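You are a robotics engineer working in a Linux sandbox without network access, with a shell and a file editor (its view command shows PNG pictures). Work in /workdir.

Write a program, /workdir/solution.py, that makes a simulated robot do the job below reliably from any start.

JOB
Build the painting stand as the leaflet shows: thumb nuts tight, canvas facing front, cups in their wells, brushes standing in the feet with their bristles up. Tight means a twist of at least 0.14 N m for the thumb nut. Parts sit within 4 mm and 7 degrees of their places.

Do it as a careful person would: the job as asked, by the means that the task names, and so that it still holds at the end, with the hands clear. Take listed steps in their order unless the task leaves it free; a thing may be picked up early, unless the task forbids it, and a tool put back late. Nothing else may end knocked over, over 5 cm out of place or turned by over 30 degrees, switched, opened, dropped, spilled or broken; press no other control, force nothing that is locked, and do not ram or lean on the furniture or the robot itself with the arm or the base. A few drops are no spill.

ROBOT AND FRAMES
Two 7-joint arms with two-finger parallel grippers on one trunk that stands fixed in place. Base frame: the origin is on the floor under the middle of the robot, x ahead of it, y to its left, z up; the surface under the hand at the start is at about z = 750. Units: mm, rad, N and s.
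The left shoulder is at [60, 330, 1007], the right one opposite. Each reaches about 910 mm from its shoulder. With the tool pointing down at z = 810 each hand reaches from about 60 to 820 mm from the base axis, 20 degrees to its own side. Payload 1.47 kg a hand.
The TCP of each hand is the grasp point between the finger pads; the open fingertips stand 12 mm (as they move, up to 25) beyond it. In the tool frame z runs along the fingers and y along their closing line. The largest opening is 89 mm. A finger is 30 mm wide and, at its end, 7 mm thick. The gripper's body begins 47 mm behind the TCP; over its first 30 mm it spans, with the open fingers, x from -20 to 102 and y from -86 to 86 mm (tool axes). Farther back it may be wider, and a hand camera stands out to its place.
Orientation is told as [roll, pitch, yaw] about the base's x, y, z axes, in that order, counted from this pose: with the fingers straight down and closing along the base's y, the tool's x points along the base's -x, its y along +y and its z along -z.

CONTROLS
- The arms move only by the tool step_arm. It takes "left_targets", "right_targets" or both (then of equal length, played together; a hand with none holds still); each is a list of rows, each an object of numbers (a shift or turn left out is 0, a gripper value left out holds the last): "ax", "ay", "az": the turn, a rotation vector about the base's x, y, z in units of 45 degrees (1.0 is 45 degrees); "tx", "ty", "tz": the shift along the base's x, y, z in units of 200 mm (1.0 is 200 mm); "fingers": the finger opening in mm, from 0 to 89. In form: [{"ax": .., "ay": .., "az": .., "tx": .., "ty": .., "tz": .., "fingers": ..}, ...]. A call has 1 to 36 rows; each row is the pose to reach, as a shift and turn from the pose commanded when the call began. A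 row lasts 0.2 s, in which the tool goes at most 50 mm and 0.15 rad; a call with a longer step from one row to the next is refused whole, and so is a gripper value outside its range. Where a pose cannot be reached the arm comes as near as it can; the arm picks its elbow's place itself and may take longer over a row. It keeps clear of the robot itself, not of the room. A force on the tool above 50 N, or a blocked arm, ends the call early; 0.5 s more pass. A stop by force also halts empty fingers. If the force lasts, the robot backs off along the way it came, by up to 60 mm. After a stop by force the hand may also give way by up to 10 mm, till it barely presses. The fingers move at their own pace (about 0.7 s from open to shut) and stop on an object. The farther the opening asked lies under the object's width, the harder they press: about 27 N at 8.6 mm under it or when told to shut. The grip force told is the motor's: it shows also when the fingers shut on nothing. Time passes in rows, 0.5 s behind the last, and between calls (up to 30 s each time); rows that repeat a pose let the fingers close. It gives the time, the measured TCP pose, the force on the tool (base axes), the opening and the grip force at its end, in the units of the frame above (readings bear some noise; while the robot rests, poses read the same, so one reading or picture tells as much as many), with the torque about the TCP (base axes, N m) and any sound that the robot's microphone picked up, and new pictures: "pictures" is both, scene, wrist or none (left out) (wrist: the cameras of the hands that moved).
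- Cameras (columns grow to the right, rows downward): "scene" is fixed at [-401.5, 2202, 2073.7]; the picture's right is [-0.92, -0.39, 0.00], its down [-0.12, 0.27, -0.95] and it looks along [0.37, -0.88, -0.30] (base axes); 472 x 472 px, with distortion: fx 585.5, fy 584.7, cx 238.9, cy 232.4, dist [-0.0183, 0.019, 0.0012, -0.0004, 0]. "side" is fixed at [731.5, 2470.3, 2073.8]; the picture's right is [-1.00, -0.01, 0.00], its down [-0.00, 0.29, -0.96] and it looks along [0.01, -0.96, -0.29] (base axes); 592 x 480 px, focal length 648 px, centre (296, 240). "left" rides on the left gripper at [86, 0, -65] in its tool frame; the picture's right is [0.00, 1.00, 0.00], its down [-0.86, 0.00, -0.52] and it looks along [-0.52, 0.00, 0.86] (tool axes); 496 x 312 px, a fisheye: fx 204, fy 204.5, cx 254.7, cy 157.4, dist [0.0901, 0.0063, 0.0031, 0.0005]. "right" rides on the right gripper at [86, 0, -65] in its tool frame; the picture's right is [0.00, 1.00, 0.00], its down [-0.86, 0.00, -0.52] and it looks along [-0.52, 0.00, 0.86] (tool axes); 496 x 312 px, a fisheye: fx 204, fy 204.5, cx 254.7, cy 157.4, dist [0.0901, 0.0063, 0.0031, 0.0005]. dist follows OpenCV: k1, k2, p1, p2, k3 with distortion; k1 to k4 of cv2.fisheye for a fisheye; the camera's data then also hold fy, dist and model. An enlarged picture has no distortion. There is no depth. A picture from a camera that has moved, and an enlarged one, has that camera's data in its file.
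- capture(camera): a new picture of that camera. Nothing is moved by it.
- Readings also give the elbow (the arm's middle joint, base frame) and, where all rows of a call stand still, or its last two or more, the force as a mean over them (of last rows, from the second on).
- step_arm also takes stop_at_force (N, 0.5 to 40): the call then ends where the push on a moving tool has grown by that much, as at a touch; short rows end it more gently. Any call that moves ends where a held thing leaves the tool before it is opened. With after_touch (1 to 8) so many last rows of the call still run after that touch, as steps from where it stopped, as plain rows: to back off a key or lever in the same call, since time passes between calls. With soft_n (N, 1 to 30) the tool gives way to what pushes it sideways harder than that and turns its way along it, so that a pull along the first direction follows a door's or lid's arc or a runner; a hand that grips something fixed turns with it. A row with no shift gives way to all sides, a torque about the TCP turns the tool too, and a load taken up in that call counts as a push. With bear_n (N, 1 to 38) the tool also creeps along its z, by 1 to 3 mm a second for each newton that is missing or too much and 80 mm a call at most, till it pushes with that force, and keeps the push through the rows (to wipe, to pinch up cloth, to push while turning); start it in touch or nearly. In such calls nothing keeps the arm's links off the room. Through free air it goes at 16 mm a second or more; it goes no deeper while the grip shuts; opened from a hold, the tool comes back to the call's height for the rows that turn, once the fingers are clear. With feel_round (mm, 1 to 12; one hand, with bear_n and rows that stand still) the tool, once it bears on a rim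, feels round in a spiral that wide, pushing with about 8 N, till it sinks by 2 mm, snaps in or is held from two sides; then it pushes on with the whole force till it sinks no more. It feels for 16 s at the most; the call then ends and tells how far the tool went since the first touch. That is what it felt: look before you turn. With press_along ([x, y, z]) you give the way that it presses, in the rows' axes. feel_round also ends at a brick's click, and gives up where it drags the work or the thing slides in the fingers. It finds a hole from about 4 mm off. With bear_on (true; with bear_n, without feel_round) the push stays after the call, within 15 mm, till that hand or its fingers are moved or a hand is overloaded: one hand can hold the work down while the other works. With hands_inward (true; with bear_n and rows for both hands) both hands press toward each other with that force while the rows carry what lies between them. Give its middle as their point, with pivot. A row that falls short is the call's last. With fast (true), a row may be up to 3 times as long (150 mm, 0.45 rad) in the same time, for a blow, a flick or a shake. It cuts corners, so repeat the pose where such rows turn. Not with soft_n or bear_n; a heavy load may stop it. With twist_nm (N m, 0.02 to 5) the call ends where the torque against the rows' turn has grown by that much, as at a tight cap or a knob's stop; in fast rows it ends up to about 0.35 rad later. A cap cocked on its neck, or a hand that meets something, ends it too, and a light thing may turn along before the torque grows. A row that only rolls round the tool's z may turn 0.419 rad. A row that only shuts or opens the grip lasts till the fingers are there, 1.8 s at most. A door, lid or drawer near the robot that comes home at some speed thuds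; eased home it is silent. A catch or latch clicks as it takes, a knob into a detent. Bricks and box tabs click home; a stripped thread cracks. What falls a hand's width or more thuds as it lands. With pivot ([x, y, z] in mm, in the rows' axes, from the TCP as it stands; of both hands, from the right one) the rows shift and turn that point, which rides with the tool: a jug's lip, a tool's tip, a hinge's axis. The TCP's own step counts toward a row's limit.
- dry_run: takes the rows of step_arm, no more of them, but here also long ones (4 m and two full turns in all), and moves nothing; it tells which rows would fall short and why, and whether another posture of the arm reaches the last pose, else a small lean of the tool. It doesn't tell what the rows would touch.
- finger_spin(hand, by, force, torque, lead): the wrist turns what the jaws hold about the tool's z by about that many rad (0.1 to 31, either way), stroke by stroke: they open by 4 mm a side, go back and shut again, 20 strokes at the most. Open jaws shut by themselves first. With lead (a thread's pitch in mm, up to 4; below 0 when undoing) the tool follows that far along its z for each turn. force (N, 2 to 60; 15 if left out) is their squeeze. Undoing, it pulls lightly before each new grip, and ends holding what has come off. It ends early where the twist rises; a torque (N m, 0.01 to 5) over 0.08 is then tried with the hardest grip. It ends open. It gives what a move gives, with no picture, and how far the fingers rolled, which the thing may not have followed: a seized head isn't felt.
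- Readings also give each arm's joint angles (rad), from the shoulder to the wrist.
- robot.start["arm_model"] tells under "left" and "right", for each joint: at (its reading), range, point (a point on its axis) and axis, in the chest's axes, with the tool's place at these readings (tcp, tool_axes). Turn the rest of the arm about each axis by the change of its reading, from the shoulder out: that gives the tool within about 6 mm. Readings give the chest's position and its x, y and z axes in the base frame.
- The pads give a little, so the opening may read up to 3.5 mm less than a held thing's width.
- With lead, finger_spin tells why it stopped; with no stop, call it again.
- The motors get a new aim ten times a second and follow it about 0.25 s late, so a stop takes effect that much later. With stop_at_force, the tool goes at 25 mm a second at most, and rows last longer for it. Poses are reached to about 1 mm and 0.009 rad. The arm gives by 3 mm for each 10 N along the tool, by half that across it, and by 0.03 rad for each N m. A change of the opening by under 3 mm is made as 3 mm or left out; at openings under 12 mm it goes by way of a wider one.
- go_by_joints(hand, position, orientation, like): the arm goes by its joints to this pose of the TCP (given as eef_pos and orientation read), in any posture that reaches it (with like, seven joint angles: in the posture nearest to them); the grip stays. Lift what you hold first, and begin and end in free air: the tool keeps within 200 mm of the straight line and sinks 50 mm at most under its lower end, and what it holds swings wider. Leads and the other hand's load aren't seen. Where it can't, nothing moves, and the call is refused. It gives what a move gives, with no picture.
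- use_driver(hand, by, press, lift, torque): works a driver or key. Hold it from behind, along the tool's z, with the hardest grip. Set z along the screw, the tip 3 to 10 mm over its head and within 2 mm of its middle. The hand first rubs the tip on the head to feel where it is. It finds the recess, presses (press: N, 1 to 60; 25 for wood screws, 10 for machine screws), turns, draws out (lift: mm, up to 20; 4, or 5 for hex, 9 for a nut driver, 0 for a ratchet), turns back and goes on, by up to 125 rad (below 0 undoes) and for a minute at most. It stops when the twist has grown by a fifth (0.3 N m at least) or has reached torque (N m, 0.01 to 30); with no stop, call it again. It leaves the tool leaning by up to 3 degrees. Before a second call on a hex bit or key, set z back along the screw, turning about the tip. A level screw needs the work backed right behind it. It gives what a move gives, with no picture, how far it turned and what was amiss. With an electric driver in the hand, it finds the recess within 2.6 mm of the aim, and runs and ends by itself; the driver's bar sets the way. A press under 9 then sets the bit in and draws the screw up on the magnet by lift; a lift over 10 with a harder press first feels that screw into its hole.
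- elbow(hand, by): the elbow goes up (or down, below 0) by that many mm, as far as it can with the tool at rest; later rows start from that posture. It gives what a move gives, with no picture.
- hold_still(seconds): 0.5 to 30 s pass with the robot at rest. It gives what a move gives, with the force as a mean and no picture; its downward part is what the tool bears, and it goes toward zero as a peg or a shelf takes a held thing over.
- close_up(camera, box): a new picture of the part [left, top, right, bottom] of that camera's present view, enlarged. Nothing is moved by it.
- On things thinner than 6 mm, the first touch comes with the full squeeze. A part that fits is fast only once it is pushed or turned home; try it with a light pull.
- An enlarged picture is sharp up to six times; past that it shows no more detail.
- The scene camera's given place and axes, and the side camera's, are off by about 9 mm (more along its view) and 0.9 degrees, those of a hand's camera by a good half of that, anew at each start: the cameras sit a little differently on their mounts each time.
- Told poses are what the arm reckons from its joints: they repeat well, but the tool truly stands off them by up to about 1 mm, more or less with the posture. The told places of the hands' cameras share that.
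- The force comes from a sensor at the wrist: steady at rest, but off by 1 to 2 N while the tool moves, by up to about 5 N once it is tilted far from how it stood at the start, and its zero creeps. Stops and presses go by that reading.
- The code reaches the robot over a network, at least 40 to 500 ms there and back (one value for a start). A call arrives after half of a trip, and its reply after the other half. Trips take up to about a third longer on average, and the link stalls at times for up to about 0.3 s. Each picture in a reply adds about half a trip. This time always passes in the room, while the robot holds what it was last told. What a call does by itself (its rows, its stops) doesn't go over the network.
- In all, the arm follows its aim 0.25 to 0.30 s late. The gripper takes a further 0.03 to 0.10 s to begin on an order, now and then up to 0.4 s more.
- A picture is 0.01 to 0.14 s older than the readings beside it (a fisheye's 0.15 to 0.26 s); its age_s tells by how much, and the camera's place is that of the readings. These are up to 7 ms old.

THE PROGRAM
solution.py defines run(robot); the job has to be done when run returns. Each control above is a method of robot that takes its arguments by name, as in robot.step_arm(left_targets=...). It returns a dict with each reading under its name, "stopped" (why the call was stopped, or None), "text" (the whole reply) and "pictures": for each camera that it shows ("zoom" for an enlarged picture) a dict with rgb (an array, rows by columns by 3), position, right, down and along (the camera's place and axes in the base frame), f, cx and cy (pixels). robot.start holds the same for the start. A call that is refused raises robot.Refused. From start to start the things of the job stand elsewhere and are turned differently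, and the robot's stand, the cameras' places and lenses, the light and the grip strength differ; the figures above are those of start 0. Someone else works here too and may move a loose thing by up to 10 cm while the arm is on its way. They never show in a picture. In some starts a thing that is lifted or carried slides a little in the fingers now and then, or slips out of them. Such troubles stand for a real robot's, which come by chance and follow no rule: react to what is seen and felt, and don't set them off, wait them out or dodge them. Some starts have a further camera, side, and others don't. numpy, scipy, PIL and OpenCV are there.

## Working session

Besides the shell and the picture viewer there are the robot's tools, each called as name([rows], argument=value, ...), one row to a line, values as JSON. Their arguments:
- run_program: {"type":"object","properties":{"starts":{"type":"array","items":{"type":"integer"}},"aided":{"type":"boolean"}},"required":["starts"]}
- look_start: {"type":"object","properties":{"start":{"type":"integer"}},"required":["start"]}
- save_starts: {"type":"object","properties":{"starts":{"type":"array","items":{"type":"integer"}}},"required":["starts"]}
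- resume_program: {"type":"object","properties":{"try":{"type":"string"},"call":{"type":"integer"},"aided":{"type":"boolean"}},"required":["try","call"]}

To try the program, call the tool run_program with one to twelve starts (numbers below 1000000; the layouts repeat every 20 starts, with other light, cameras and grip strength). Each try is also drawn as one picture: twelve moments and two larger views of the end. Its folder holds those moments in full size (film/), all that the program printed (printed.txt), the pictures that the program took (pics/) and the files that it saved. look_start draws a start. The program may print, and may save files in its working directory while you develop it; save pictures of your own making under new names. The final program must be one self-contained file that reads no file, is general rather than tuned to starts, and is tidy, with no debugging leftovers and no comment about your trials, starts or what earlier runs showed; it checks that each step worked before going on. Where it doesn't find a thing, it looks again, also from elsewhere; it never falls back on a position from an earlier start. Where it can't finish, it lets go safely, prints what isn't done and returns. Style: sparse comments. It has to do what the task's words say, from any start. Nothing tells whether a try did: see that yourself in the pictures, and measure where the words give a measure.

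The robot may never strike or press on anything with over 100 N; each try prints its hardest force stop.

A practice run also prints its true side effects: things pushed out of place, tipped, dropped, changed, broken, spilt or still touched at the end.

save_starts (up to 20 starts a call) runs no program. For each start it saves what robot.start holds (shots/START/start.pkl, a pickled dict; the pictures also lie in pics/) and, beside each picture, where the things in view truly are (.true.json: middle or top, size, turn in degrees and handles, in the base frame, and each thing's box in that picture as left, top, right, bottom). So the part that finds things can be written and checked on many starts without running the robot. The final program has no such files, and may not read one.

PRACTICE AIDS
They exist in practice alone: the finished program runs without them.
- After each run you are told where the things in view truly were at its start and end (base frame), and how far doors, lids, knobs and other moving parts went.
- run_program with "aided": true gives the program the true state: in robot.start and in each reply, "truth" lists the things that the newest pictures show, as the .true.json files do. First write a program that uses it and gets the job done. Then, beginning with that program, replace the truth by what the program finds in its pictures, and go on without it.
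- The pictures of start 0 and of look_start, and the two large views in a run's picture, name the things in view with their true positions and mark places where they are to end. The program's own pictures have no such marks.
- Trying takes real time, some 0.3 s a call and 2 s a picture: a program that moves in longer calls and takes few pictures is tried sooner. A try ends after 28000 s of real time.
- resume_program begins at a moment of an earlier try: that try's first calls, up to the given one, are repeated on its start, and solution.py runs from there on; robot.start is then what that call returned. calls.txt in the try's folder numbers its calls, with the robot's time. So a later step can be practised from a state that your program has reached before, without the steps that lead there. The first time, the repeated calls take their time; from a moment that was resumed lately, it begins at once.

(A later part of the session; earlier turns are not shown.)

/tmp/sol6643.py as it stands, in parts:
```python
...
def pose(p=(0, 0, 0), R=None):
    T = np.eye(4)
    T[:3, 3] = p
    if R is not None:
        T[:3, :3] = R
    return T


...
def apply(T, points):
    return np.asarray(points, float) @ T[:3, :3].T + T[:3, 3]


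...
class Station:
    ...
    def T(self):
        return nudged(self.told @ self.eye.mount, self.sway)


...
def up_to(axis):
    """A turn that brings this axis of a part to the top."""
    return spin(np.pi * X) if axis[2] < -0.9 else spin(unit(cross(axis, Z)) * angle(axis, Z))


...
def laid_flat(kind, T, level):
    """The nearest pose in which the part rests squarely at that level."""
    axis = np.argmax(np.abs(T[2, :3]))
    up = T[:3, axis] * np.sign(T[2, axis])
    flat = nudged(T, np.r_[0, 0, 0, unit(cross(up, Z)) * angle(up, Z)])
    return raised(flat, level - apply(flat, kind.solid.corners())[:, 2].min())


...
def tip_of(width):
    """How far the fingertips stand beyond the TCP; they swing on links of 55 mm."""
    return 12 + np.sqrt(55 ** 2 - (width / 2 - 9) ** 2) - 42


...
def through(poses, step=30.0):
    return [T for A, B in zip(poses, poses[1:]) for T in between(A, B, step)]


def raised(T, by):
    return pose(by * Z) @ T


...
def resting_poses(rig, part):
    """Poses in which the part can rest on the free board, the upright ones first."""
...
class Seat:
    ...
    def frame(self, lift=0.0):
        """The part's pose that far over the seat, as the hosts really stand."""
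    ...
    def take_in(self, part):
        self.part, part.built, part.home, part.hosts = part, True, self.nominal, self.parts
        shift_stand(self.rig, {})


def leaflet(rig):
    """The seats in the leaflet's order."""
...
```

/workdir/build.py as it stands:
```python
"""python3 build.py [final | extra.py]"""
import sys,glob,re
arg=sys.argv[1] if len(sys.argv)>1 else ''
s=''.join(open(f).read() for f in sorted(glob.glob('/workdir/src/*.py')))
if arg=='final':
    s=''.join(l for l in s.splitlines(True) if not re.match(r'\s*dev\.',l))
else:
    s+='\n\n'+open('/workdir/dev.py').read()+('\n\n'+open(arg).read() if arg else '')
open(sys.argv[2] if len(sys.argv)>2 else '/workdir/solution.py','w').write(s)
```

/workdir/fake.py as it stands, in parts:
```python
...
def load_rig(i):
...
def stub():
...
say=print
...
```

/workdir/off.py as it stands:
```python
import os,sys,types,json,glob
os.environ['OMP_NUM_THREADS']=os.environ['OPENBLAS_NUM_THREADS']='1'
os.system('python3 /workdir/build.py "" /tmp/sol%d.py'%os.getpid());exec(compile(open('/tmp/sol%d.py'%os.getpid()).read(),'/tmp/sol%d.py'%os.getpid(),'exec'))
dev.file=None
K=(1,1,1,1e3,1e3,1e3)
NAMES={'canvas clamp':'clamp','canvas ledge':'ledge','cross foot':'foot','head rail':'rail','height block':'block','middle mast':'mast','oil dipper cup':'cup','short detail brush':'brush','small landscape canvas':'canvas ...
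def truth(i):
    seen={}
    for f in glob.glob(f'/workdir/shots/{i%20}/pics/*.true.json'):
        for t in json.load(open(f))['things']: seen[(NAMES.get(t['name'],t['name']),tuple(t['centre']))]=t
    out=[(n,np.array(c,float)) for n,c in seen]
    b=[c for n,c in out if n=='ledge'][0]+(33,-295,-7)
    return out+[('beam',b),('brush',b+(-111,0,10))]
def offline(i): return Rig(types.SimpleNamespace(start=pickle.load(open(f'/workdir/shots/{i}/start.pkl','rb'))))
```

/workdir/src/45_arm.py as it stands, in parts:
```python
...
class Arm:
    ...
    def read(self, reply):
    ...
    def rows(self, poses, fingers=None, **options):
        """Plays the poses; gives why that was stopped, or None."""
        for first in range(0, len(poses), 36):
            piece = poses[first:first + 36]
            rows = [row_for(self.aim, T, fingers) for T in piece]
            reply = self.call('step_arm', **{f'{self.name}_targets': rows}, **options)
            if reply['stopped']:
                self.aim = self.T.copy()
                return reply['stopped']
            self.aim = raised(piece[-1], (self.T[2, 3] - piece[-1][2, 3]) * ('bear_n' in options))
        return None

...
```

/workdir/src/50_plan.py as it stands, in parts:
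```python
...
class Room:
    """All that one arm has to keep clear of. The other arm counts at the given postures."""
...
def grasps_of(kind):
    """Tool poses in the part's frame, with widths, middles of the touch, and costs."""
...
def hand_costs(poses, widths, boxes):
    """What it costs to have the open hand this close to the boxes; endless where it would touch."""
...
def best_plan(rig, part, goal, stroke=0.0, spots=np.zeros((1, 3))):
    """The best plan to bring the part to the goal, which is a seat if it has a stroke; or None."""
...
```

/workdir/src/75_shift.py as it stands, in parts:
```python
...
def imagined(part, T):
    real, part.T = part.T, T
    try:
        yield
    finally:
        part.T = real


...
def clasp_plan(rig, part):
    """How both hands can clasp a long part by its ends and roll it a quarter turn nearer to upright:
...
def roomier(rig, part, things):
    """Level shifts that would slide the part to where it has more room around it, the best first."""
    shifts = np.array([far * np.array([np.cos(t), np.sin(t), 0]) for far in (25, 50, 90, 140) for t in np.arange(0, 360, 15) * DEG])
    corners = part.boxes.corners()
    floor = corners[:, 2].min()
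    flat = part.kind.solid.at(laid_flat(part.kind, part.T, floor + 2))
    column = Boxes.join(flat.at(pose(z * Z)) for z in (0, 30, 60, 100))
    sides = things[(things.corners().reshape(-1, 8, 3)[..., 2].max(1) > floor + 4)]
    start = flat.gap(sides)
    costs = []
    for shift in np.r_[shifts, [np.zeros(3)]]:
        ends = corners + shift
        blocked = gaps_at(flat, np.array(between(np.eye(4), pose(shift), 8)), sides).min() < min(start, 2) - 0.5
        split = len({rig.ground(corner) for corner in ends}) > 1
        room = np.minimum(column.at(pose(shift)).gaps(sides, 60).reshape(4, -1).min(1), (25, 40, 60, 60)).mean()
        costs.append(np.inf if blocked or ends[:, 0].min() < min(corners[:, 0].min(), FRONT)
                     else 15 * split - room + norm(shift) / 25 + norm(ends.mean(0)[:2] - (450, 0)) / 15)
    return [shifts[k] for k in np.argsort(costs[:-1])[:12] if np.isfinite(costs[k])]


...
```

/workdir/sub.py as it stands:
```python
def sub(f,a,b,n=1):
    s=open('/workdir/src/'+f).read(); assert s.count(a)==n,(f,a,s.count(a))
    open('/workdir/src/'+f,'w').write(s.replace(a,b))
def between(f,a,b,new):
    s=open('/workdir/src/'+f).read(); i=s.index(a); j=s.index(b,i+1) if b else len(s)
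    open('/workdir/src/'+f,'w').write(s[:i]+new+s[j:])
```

```bash
cd /workdir; cat src/40_kin.py; cat fake.py; cat sm.py
```

```text
# ---------------------------------------------------------------- arms

TOOL_DOWN = np.diag([-1.0, 1.0, -1.0])
CAMERA = pose((86.4, 0, -64.5), turn(-31.1 * DEG * Y) @ np.c_[Y, -X, Z])
OPEN = 89.0


def tip_of(width):
    """How far the fingertips stand beyond the TCP; they swing on links of 55 mm."""
    return 12 + np.sqrt(55 ** 2 - (width / 2 - 9) ** 2) - 42


def finger_boxes(width, sweep=0.0):
    """The fingers at that opening, with all that they sweep as they open farther by so much."""
    tip, pad, w = tip_of(np.clip(18, width, width + sweep)), width / 2, (width + sweep) / 2
    spans = [((-15.5, 15.5), (pad, w + 7.5), (tip - 10, tip)), ((-15.5, 15.5), (pad, w + 14), (tip - 39, tip - 9)),
             ((-15.5, 15.5), (min(w + 1, 30), w + 22), (tip - 68, tip - 39)), ((-9, 9), (w + 10, w + 43), (tip - 100, tip - 54))]
    return Boxes.spans(*[(x, (side * y[0], side * y[1]), z) for x, y, z in spans for side in (-1, 1)])


PALM = (Boxes.spans(((-27, 27), (-52, 52), (-90, -46)), ((-37, 37), (-50, 56), (-175, -90)),
                    ((-57, -30), (-17, 17), (-118, -81)))
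        + Boxes([(0, 0, -15)], [(13, 13, 13)]).at(CAMERA) + Boxes([(58, 0, -106)], [(34, 6, 6)], [turn(-32 * DEG * Y)]))


def hand_boxes(width, sweep=0.0):
    return finger_boxes(width, sweep) + PALM


def blind_boxes(width):
    """What the hand hides from its own camera."""
    return finger_boxes(width).grown(0.5) + PALM[[0]]


def placed(boxes, poses):
    """The boxes at each of many poses."""
    R = poses[:, :3, :3]
    return Boxes(boxes.centre @ R.transpose(0, 2, 1) + poses[:, None, :3, 3], np.tile(boxes.half, (len(poses), 1)),
                 (R[:, None] @ boxes.axes).reshape(-1, 3, 3))


def gaps_at(boxes, poses, obstacles, limit=30.0):
    """Per pose and box, the distance to the obstacles."""
    return np.concatenate([placed(boxes, poses[i:i + 100]).gaps(obstacles, limit) for i in range(0, len(poses), 100)]
                          + [np.zeros(0)]).reshape(len(poses), len(boxes))


class Chain:
    """Kinematics of one arm, for many postures at once."""

    RADII = np.array([65, 65, 65, 65, 72, 66, 58, 56, 56, 58, 62, 68, 56, 44, 42, 42.0])
    EASY = np.array([0.7, -0.3, -0.3, 2.0, 0.0, 1.3, 0.0])

    def __init__(self, model, chest):
        self.at = np.array(model['at'])
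        self.low, self.high = np.array(model['range']).T
        self.low[5], self.high[5], self.high[3] = max(self.low[5], -1.3), min(self.high[5], 2.6), min(self.high[3], 2.95)
        self.point = apply(chest, model['point'])
        self.axis = unit(model['axis']) @ chest[:3, :3].T
        self.home = chest @ pose(model['tcp'], np.array(model['tool_axes']).T)
        self.skew = cross(np.eye(3)[None], self.axis[:, None])

    def forward(self, q):
        d = (np.atleast_2d(q) - self.at)[..., None, None]
        turns = np.eye(3) + np.sin(d) * self.skew + (1 - np.cos(d)) * (self.skew @ self.skew)
        R, t = np.tile(np.eye(3), (len(d), 1, 1)), np.zeros((len(d), 3))
        points, axes = np.empty((2, len(d), 7, 3))
        for j in range(7):
            points[:, j], axes[:, j] = R @ self.point[j] + t, R @ self.axis[j]
            R = R @ turns[:, j]
            t = points[:, j] - R @ self.point[j]
        T = np.tile(np.eye(4), (len(d), 1, 1))
        T[:, :3, :3], T[:, :3, 3] = R @ self.home[:3, :3], R @ self.home[:3, 3] + t
        return T, points, axes

    def spheres(self, q):
        """Tool poses, and the centres of spheres that cover the links."""
        T, p, a = self.forward(q)
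        shoulder, upper, elbow, wrist = p[:, 0], p[:, 2], p[:, 3], p[:, 4]
        fore = wrist + a[:, 4] * ((elbow - wrist) * a[:, 4]).sum(1, keepdims=True)
        back = [T[:, :3, 3] - d * T[:, :3, 2] for d in (255, 220, 190)]
        return T, np.stack([shoulder + s * (upper - shoulder) for s in (0, 0.3, 0.6, 0.9)] + [elbow]
                           + [fore + s * (wrist - fore) for s in np.linspace(0, 1, 7)] + [(wrist + back[0]) / 2] + back, 1)

    def jacobian(self, q):
        T, p, a = self.forward(q)
        return T, np.concatenate([cross(a, T[:, None, :3, 3] - p) / 300, a], 2).transpose(0, 2, 1)

    def solve(self, goals, q, steps=30, ease=0.0):
        """Postures for the goals, from q on by least motion; ease also relaxes them."""
        q = np.array(q, float)
        for step in range(steps + 1):
            T, J = self.jacobian(q)
            error = np.c_[(goals[:, :3, 3] - T[:, :3, 3]) / 300,
                          Rotation.from_matrix(goals[:, :3, :3] @ T[:, :3, :3].transpose(0, 2, 1)).as_rotvec()]
            if step == steps or (not ease and norm(error).max() < 1e-3):
                break
            drift = np.zeros_like(q)
            if ease and step < steps - 4:
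                drift = np.clip(-ease * (self.strain(q + 1e-4, False) - self.strain(q, False)) / 1e-4, -0.2, 0.2)
            rest = error - (J @ drift[..., None])[..., 0]
            change = drift + (J.transpose(0, 2, 1) @ np.linalg.solve(
                J @ J.transpose(0, 2, 1) + 2e-3 * np.eye(6), rest[..., None]))[..., 0]
            q = np.clip(q + change / np.maximum(np.abs(change).max(1, keepdims=True) / 0.5, 1), self.low, self.high)
        return q, norm(error) < 4e-3

    def strain(self, q, total=True):
        room = np.minimum(q - self.low, self.high - q)
        each = 3 * np.exp(-room / 0.18) + (q - self.EASY) ** 2 * (0.06, 0.1, 0.1, 0.03, 0.04, 0.05, 0)
        return each.sum(-1) if total else each

    def postures(self, goals, near):
        """Several postures for each goal, with their costs."""
        seeds = [near] + [np.r_[arm, wrist, roll] for arm in ((0.7, -0.3, -0.3, 2.0), (0.0, 0.6, -0.9, 1.6))
                          for wrist in ((0, 1.3), (1.3, 1.0), (-1.3, 1.0), (0, -0.5)) for roll in (-1.7, 1.7)]
        q, ok = self.solve(np.repeat(goals, len(seeds), 0), np.tile(seeds, (len(goals), 1)), 32, 0.6)
        agility = np.linalg.svd(self.jacobian(q)[1], compute_uv=False)[:, -1]
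        cost = np.where(ok, self.strain(q) + np.maximum(0.3 / (agility + 0.01) - 1.2, 0), np.inf)
        return q.reshape(len(goals), -1, 7), cost.reshape(len(goals), -1)

    def follow(self, poses, q):
        """The postures that rows through these poses would lead to from each q, and whether they do."""
        path, good = [], np.ones(len(q), bool)
        for T in poses:
            q, ok = self.solve(np.broadcast_to(T, (len(q), 4, 4)), q, 8)
            good &= ok & (np.minimum(q - self.low, self.high - q).min(1) > 0.1)
            path.append(q)
        return np.stack(path, 1), good


def between(A, B, step=30.0, swing=0.13):
    """Poses from A (left out) to B."""
    twist = twist_between(A, B)
    count = int(max(np.ceil(norm(twist[:3]) / step), np.ceil(norm(twist[3:]) / swing), 1))
    return [nudged(A, twist * (k + 1) / count) for k in range(count)]


def through(poses, step=30.0):
    return [T for A, B in zip(poses, poses[1:]) for T in between(A, B, step)]


def raised(T, by):
    return pose(by * Z) @ T
"""Kinematic dry run of the whole job, without vision."""
exec(open('/workdir/off.py').read())
import time
def load_rig(i):
    f='/workdir/rigs/rig%d.pkl'%i
    if not os.path.exists(f):
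        os.makedirs('/workdir/rigs',exist_ok=True)
        rig,sights=dev.load(sorted(glob.glob(f'/workdir/runs/0[1-9][0-9]_start{i}/k00[6-9]*_survey.pkl'))[0])
        rig.beam.T=rig.beam.home=pose(rig.beam.place,turn(turn_of(rig.beam.T)[2]*Z));rig.furnish();rig.props=Boxes();rig.parts=[rig.beam];rig.beam.hosts=[]
        for b in recognise(STOCK,sights,rig):
            p=Part(b.shape,b.T);p.found_at(b);p.sure=True;rig.parts.append(p)
            if b.flat and apply(b.T, p.kind.solid.corners())[:, 2].min() > rig.middle[2] + p.kind.perch - 3: rig.props+=p.kind.props_at(p.T)
        os.chdir('/tmp');dev.file='x';dev.keep('r%d'%i,rig);dev.file=None;os.system('mv k0000_r%d.pkl %s'%(i,f));os.chdir('/workdir')
    rig=dev.load(f)
    if rig.sheet is None:
        sights=dev.load(sorted(glob.glob(f'/workdir/runs/0[1-9][0-9]_start{i}/k0[01]*_survey.pkl'))[0])[1];rig.furnish()
        rig.sheet=place_of_sheet(sights[0][3:]+sights[2][3:],rig.level@pose((175,50,-BOARD)))[0]
        lg=dev.file;os.chdir('/tmp');dev.file='x';dev.keep('r%d'%i,rig);dev.file=lg;os.system('mv k0000_r%d.pkl %s'%(i,f));os.chdir('/workdir')
    for a in rig.arms: a.station=None
    rig.furnish()
    return rig
notes=[]
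def stub():
    def sync(a):
        if a.load: a.load.T=a.T@a.hold
    def rows(a,poses,fingers=None,**o):
        for T in poses:
            q,ok=a.chain.solve(T[None],a.q[None],12);a.q=q[0]
            if not ok[0]: notes.append('UNREACH');break
        a.T=poses[-1].copy() if len(poses) else a.T;a.aim=a.T.copy();sync(a)
        if fingers is not None: a.width=G['plan'].width if fingers==G['plan'].shut and G['plan'].arm is a else fingers
    def swing(a,q): a.q=q;a.T=a.chain.forward(q)[0][0];a.aim=a.T.copy();sync(a)
    def call(a,control,**k):
        for arm in a.rig.arms:
            r=k[arm.name+'_targets'][-1];tw=np.r_[[r[x]*200 for x in('tx','ty','tz')],[r[x]*45*DEG for x in('ax','ay','az')]]
            c=pose(a.rig.arms[1].T[:3,3]+k['pivot']) if 'pivot' in k and arm is a.rig.arms[0] else c if 'pivot' in k else arm.T
            rows(arm,between(arm.T,nudged(c,tw)@inv(c)@arm.T))
        return {'stopped':None}
    Arm.call=call
    Arm.rows,Arm.swing,Arm.rest,Arm.close_ups=rows,swing,lambda a,s=0:0,lambda a,*g:[]
    def fit_(bodies,*a,**k):
        for b in bodies: b.score,b.count,b.worth=1.,100.,45.
        return []
    G=globals();G['plan']=types.SimpleNamespace(shut=None)
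    t0=G['take']
    def take_(p): G['plan']=p;return t0(p)
    def tighten_(plan,seat): park(plan.arm.other);plan.arm.move(seat.frame()@inv(plan.arm.hold));return True
    def sits(seat,part,views): part.T=seat.frame();return True
    def set_down_(plan):
        travel(plan.arm,plan.put);plan.arm.move(plan.goal@inv(plan.arm.hold));let_go(plan);plan.part.flat=plan.part.sure=True
    def inspect_(rig,part):
        close_looks(rig,part);part.sure=True
        if not part.flat and apply(part.T,part.kind.solid.corners())[:,2].min()<rig.middle[2]+3 and np.abs(part.T[2,:3]).max()>0.99: part.T=laid_flat(part.kind,part.T,rig.ground(part.place))
        return True
    w0=G['watch']
    def watch_(*a):
        r=w0(*a)
        if not r: notes.append('unwatched')
        return r
    G['ATTEMPTS']=6
    def recover_(seat,plan,trouble,r=recover):
        if 'can not be gripped' in str(trouble): raise trouble
        r(seat,plan,trouble)
    G.update(recover=recover_,fit=fit_,take=take_,tighten=tighten_,sits_in=sits,measure=lambda *a:True,set_down=set_down_,inspect=inspect_,watch=watch_,OVER=0,print=lambda *a,**k:None)
    def log(*a,level=0):
        if a[0]=='plan': notes.append(a[2][0].upper()+('-DET' if a[3]!='direct' else '')+'%.0f'%a[5]+(' tip%s z%s x%s'%(a[7],a[13].round(1),a[15].round(1)) if os.environ.get('V') else ''))
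        if a[0] in('drag','roll'): notes.append(a[0]+(str(a[4].round()[:2]) if a[0]=='drag' else ''))
        if a[0] in('TROUBLE','STOPPED'): notes.append('<%s>'%a[-1])
    dev.log=log
say=print
if __name__=='__main__':
    rigs={i:load_rig(i) for i in map(int,sys.argv[1:])};stub()
    for i,rig in rigs.items():
        out=[];t00=time.process_time()
        for seat in leaflet(rig):
            t=time.process_time();notes.clear();fill(seat);t=time.process_time()-t
            if len(notes)>1 or t>25 or os.environ.get('V'): out.append('%s %s%s'%(seat.title,' '.join(notes),' (%.0fs)'%t if t>25 else ''))
            if seat.part is None:
                p=[p for p in rig.parts if p.kind is seat.kind and not p.built][0];p.T=seat.frame();seat.take_in(p)
            if os.environ.get('K'): os.chdir('/tmp');dev.file='x';dev.keep('f%d_%s'%(i,seat.title.replace(' ','_')),rig);dev.file=None
        say(i,'%.0fs'%(time.process_time()-t00),'; '.join(out),flush=True)
"""python3 sm.py RUN [from-seat]: compact summary of each start's log"""
import sys,glob,re
for d in sorted(glob.glob(f'runs/{int(sys.argv[1]):03d}_start*'),key=lambda d:int(d.split('start')[1])):
    if len(sys.argv)>3 and d.split('start')[1] not in sys.argv[3].split(','): continue
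    out=[];cur=d[5:]+':';on=len(sys.argv)<3 or sys.argv[2]=='-';last=''
    for l in open(d+'/log.txt'):
        m=re.match(r'\[(\d+) (\d+)s c(\d+)\] (.*)',l)
        if not m: continue
        n,t,c,x=m.groups();w=x.split();last=f'end #{n} {t}s cpu{c}'
        f=lambda s:re.sub(r'\s+',' ',s).replace('[ ','[').replace(' ]',']')
        if w[0]=='=====':
            if on or not out: out.append(cur)
            cur=f' #{n} '+' '.join(w[1:])+':'; on=on or sys.argv[2] in x
        elif w[0]=='plan': cur+=f' {w[2][0].upper()}'+('-DETOUR' if 'DETOUR' in x else '')
        elif w[0]=='take':
            if float(w[-1])<0.8: cur+=' take'+w[-1]
        elif w[0]=='down':
            if w[1]!='None': cur+=' DOWNSTOP'
        elif w[0]=='measure':
            s=re.search(r'\] (\d\.\d\d)',x[x.index(']')+1:]).group(1); cur+=' m' if float(s)>0.72 else ' m'+s[1:]
        elif w[0]=='watched':
            if w[1]!='True': cur+=' unwatched'
        elif w[0]=='descent': cur+=f' d{float(w[3]):.1f}'+('' if w[1]=='True' else '~')
        elif w[0]=='wiggled': cur+=f' w{float(w[1]):.1f}'
        elif w[0]=='after':
            v=[float(a) for a in re.search(r'\[(.*?)\]',x).group(1).split()];s=max(eval(re.findall(r'\[.*?\]',x)[1]))
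            cur+=' ok' if max(map(abs,v[:3]))<1 and max(map(abs,v[3:5]))<30 and s>0.7 else ' after[%.1f %.1f %.1f|%.0f %.0f %.0f]%.2f'%(*v,s)
        elif w[0] in('TROUBLE','STOPPED','REFUSED'): cur+=f' <#{n} '+f(x)[:110].replace('TROUBLE ','')+'>'
        elif w[0] in('inspect','search','set'): cur+=' '+w[0]
        elif w[0]=='spun': cur+=' spun('+f(' '.join(w[1:]))[:int(60)]+')'
    print('\n'.join(out+[cur,'  '+last]))
```

```bash
cd /workdir; grep -n -B6 -A4 "REFUSED" runs/017_start5/log.txt | cut -c1-260 | head -40; python3 t_p.py
```

```text
190-[523 665s c123] after left washer [ 0.18  1.17 -1.37  5.45 -6.74  0.06] [0.25, 0.23, 0.26] [0.56, 0.96] [  0.65  66.45 223.56]
191-[531 677s c123] after left washer [ 0.75 -0.46  4.71 20.95 -4.95  5.66] [0.35, 0.37, 0.48] [0.56, 0.97] [  0.77  65.56 224.63]
192-[531 677s c123] TROUBLE left washer the left washer does not sit in its place
193-[538 686s c124] inspect washer [  -1.73    0.34  -15.12    1.08 -147.04   35.36] 0.66 inf False
194-[538 686s c130] plan washer left direct cost 4.26 tip [ -0.  -4. -14.] w 20.00 pick z [-0.11  0.01 -0.99] put z [ 0.   -0.26 -0.97] x [-0.    0.97 -0.26]
195-[544 698s c130] take washer [  0.61  -1.34  -1.52 -43.52 147.71  -2.74] 0.90
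196:[545 698s c130] REFUSED step_arm row 1 steps farther than a row can; nothing moved {}
197-[545 698s c130] TROUBLE left washer step_arm was refused: row 1 steps farther than a row can; nothing moved
198-[545 698s c135] plan washer right direct cost 4.37 tip [  0.   3. -10.] w 20.00 pick z [-0.01  0.24 -0.97] put z [-0.    0.26 -0.97] x [-0.    0.97  0.26]
199-[552 712s c135] take washer [-0.18  0.78  0.07 57.26  5.19  0.31] 0.93
200-[555 716s c135] down None [ 0.24 -0.89 -0.37 -3.24 -2.2   0.93] [0.8 0.9 0.3]
(-23, 280) False 2.037539037
[False, True, False, True, False] 48
[False, True, False, True, True] 48
[False, True, True, True, False] 48
[False, True, True, True, True] 48
(-56, -303) False 2.0926563699999994
[False, True, False, True, False] 96
[False, True, True, True, False] 56
[False, False, True, True, False] 40
[('ledge', array([ -56., -303.])), ('clamp', array([  50., -250.])), ('canvas', array([ 113., -250.])), ('mast', array([ 36., 291.])), ('rail', array([-158.,  227.])), ('brush', array([-112.,   -0.])), ('brush', array([113.,  -0.])), ('nut', array([-109., -301.])), ('cup', array([  25., -387.])), ('cup', array([  95., -386.])), ('washer', array([-105., -230.])), ('washer', array([-105., -175.])), ('nut', array([-102.,  451.]))]
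```

```bash
cd /workdir; cat > /tmp/e.py <<'EOF'
from sub import *
sub('45_arm.py', '''        for first in range(0, len(poses), 36):
            piece''', '''        poses = through([self.aim, *poses], 45)
        for first in range(0, len(poses), 36):
            piece''')
EOF
PYTHONPATH=. python3 /tmp/e.py
cat > t_p.py <<'EOF'
exec(open('fake.py').read().split("if __name__")[0])
rig=load_rig(0);stub()
for seat in leaflet(rig):
    part=[p for p in rig.parts if p.kind is seat.kind and not p.built][0]
    if seat.kind.name=='nut': break
    part.T=seat.frame();seat.take_in(part)
kind=part.kind
part.T=laid_flat(kind,pose(rig.middle+(-50,280,0))@up_to(-Z),rig.middle[2])
g,w,m,c=grasps_of(kind);say(len(g))
things=Room(rig.arms[0],[part],[]).things
a=hand_costs(part.T@g,w,things)
stops=list(resting_poses(rig,part));say(len(stops),[s[2,:3].round().tolist() for s in stops])
for drop in(0,6,12):
  for S in kind.turns:
    side=raised(stops[7]@S,drop);b=hand_costs(side@g,w,things)
    ok=np.isfinite(a+b)&((side@g)[:,2,2]<0.02)&((part.T@g)[:,2,2]<0.02)
    if ok.any():
        say(drop,ok.sum(),side[2,:3].round(2))
        for k in np.nonzero(ok)[0][:6]: say('   ',apply(g[k],tip_of(26)*Z),(part.T@g[k])[2,:3],(side@g[k])[2,:3],c[k],a[k],b[k])
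EOF
python3 t_p.py | head -60
```

```text
2374
24 [[0.0, 0.0, 1.0], [0.0, 0.0, 1.0], [0.0, 0.0, 1.0], [0.0, 0.0, 1.0], [0.0, 0.0, 1.0], [0.0, 0.0, 1.0], [1.0, 0.0, -0.0], [1.0, -0.0, -0.0], [1.0, 0.0, -0.0], [1.0, 0.0, -0.0], [1.0, -0.0, -0.0], [1.0, 0.0, -0.0], [1.0, 0.0, -0.0], [1.0, -0.0, -0.0], [1.0, 0.0, -0.0], [1.0, 0.0, -0.0], [1.0, -0.0, -0.0], [1.0, 0.0, -0.0], [0.0, -0.0, -1.0], [0.0, -0.0, -1.0], [0.0, -0.0, -1.0], [0.0, -0.0, -1.0], [0.0, -0.0, -1.0], [0.0, -0.0, -1.0]]
12 1 [ 0. -1. -0.]
    [0.   5.54 0.45] [-0.38  0.   -0.92] [ 0.92  0.   -0.38] 3.406188653267515 0.5547550246870167 0.3460049471249911
12 1 [-0.  1. -0.]
    [ 0.   -5.54  0.45] [-0.38  0.   -0.92] [ 0.92  0.   -0.38] 3.406188653267515 0.5547550269741491 0.3460049471249894
```

```bash
cd /workdir; cat > /tmp/e.py <<'EOF'
from sub import *
sub('75_shift.py', '''    return [shifts[k] for k in np.argsort(costs[:-1])[:12] if np.isfinite(costs[k])]
''', '''    order = [k for k in np.argsort(costs[:-1])[:14] if np.isfinite(costs[k])]
    for k in order:
        with imagined(part, laid_flat(part.kind, pose(shifts[k]) @ part.T, max(map(rig.ground, corners + shifts[k])))):
            freed = best_plan(rig, part, part.T) or clasp_plan(rig, part)
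        if freed:
            yield shifts[k]
    yield from (shifts[k] for k in order if costs[k] < costs[-1] - 3)
''')
sub('75_shift.py', '''"""Level shifts that would slide the part to where it has more room around it, the best first."""''',
 '''"""Level shifts that would slide the part to where it can be gripped, or else has more room; the best first."""''')
EOF
PYTHONPATH=. python3 /tmp/e.py; (python3 fake.py 0 3 6 8 > /tmp/f1.txt 2>&1 &) ; python3 fake.py 9 10 11 18 > /tmp/f2.txt 2>&1; sleep 20; cat /tmp/f1.txt /tmp/f2.txt
```

```text
0 50s 
3 56s 
6 57s 
8 57s right nut L-DET2 R3
9 55s right brush L-DET4 R3
10 64s right nut L-DET2 R3
11 48s 
18 82s rail drag[-24.  -6.] drag[ -0. -25.] drag[ 0. 25.] drag[ -0. -25.] drag[ 0. 25.] drag[ -0. -25.] <the rail could not be built in: it lies too awkwardly> (30s)
```

```bash
cd /workdir; python3 build.py; rm -rf src_018; cp -r src src_018; python3 -c "import ast;ast.parse(open('solution.py').read())"; du -sh runs; df -h . | tail -1
```

```text
7.3G	runs
/dev/vda        252G  8.8G   73G  11% /
```

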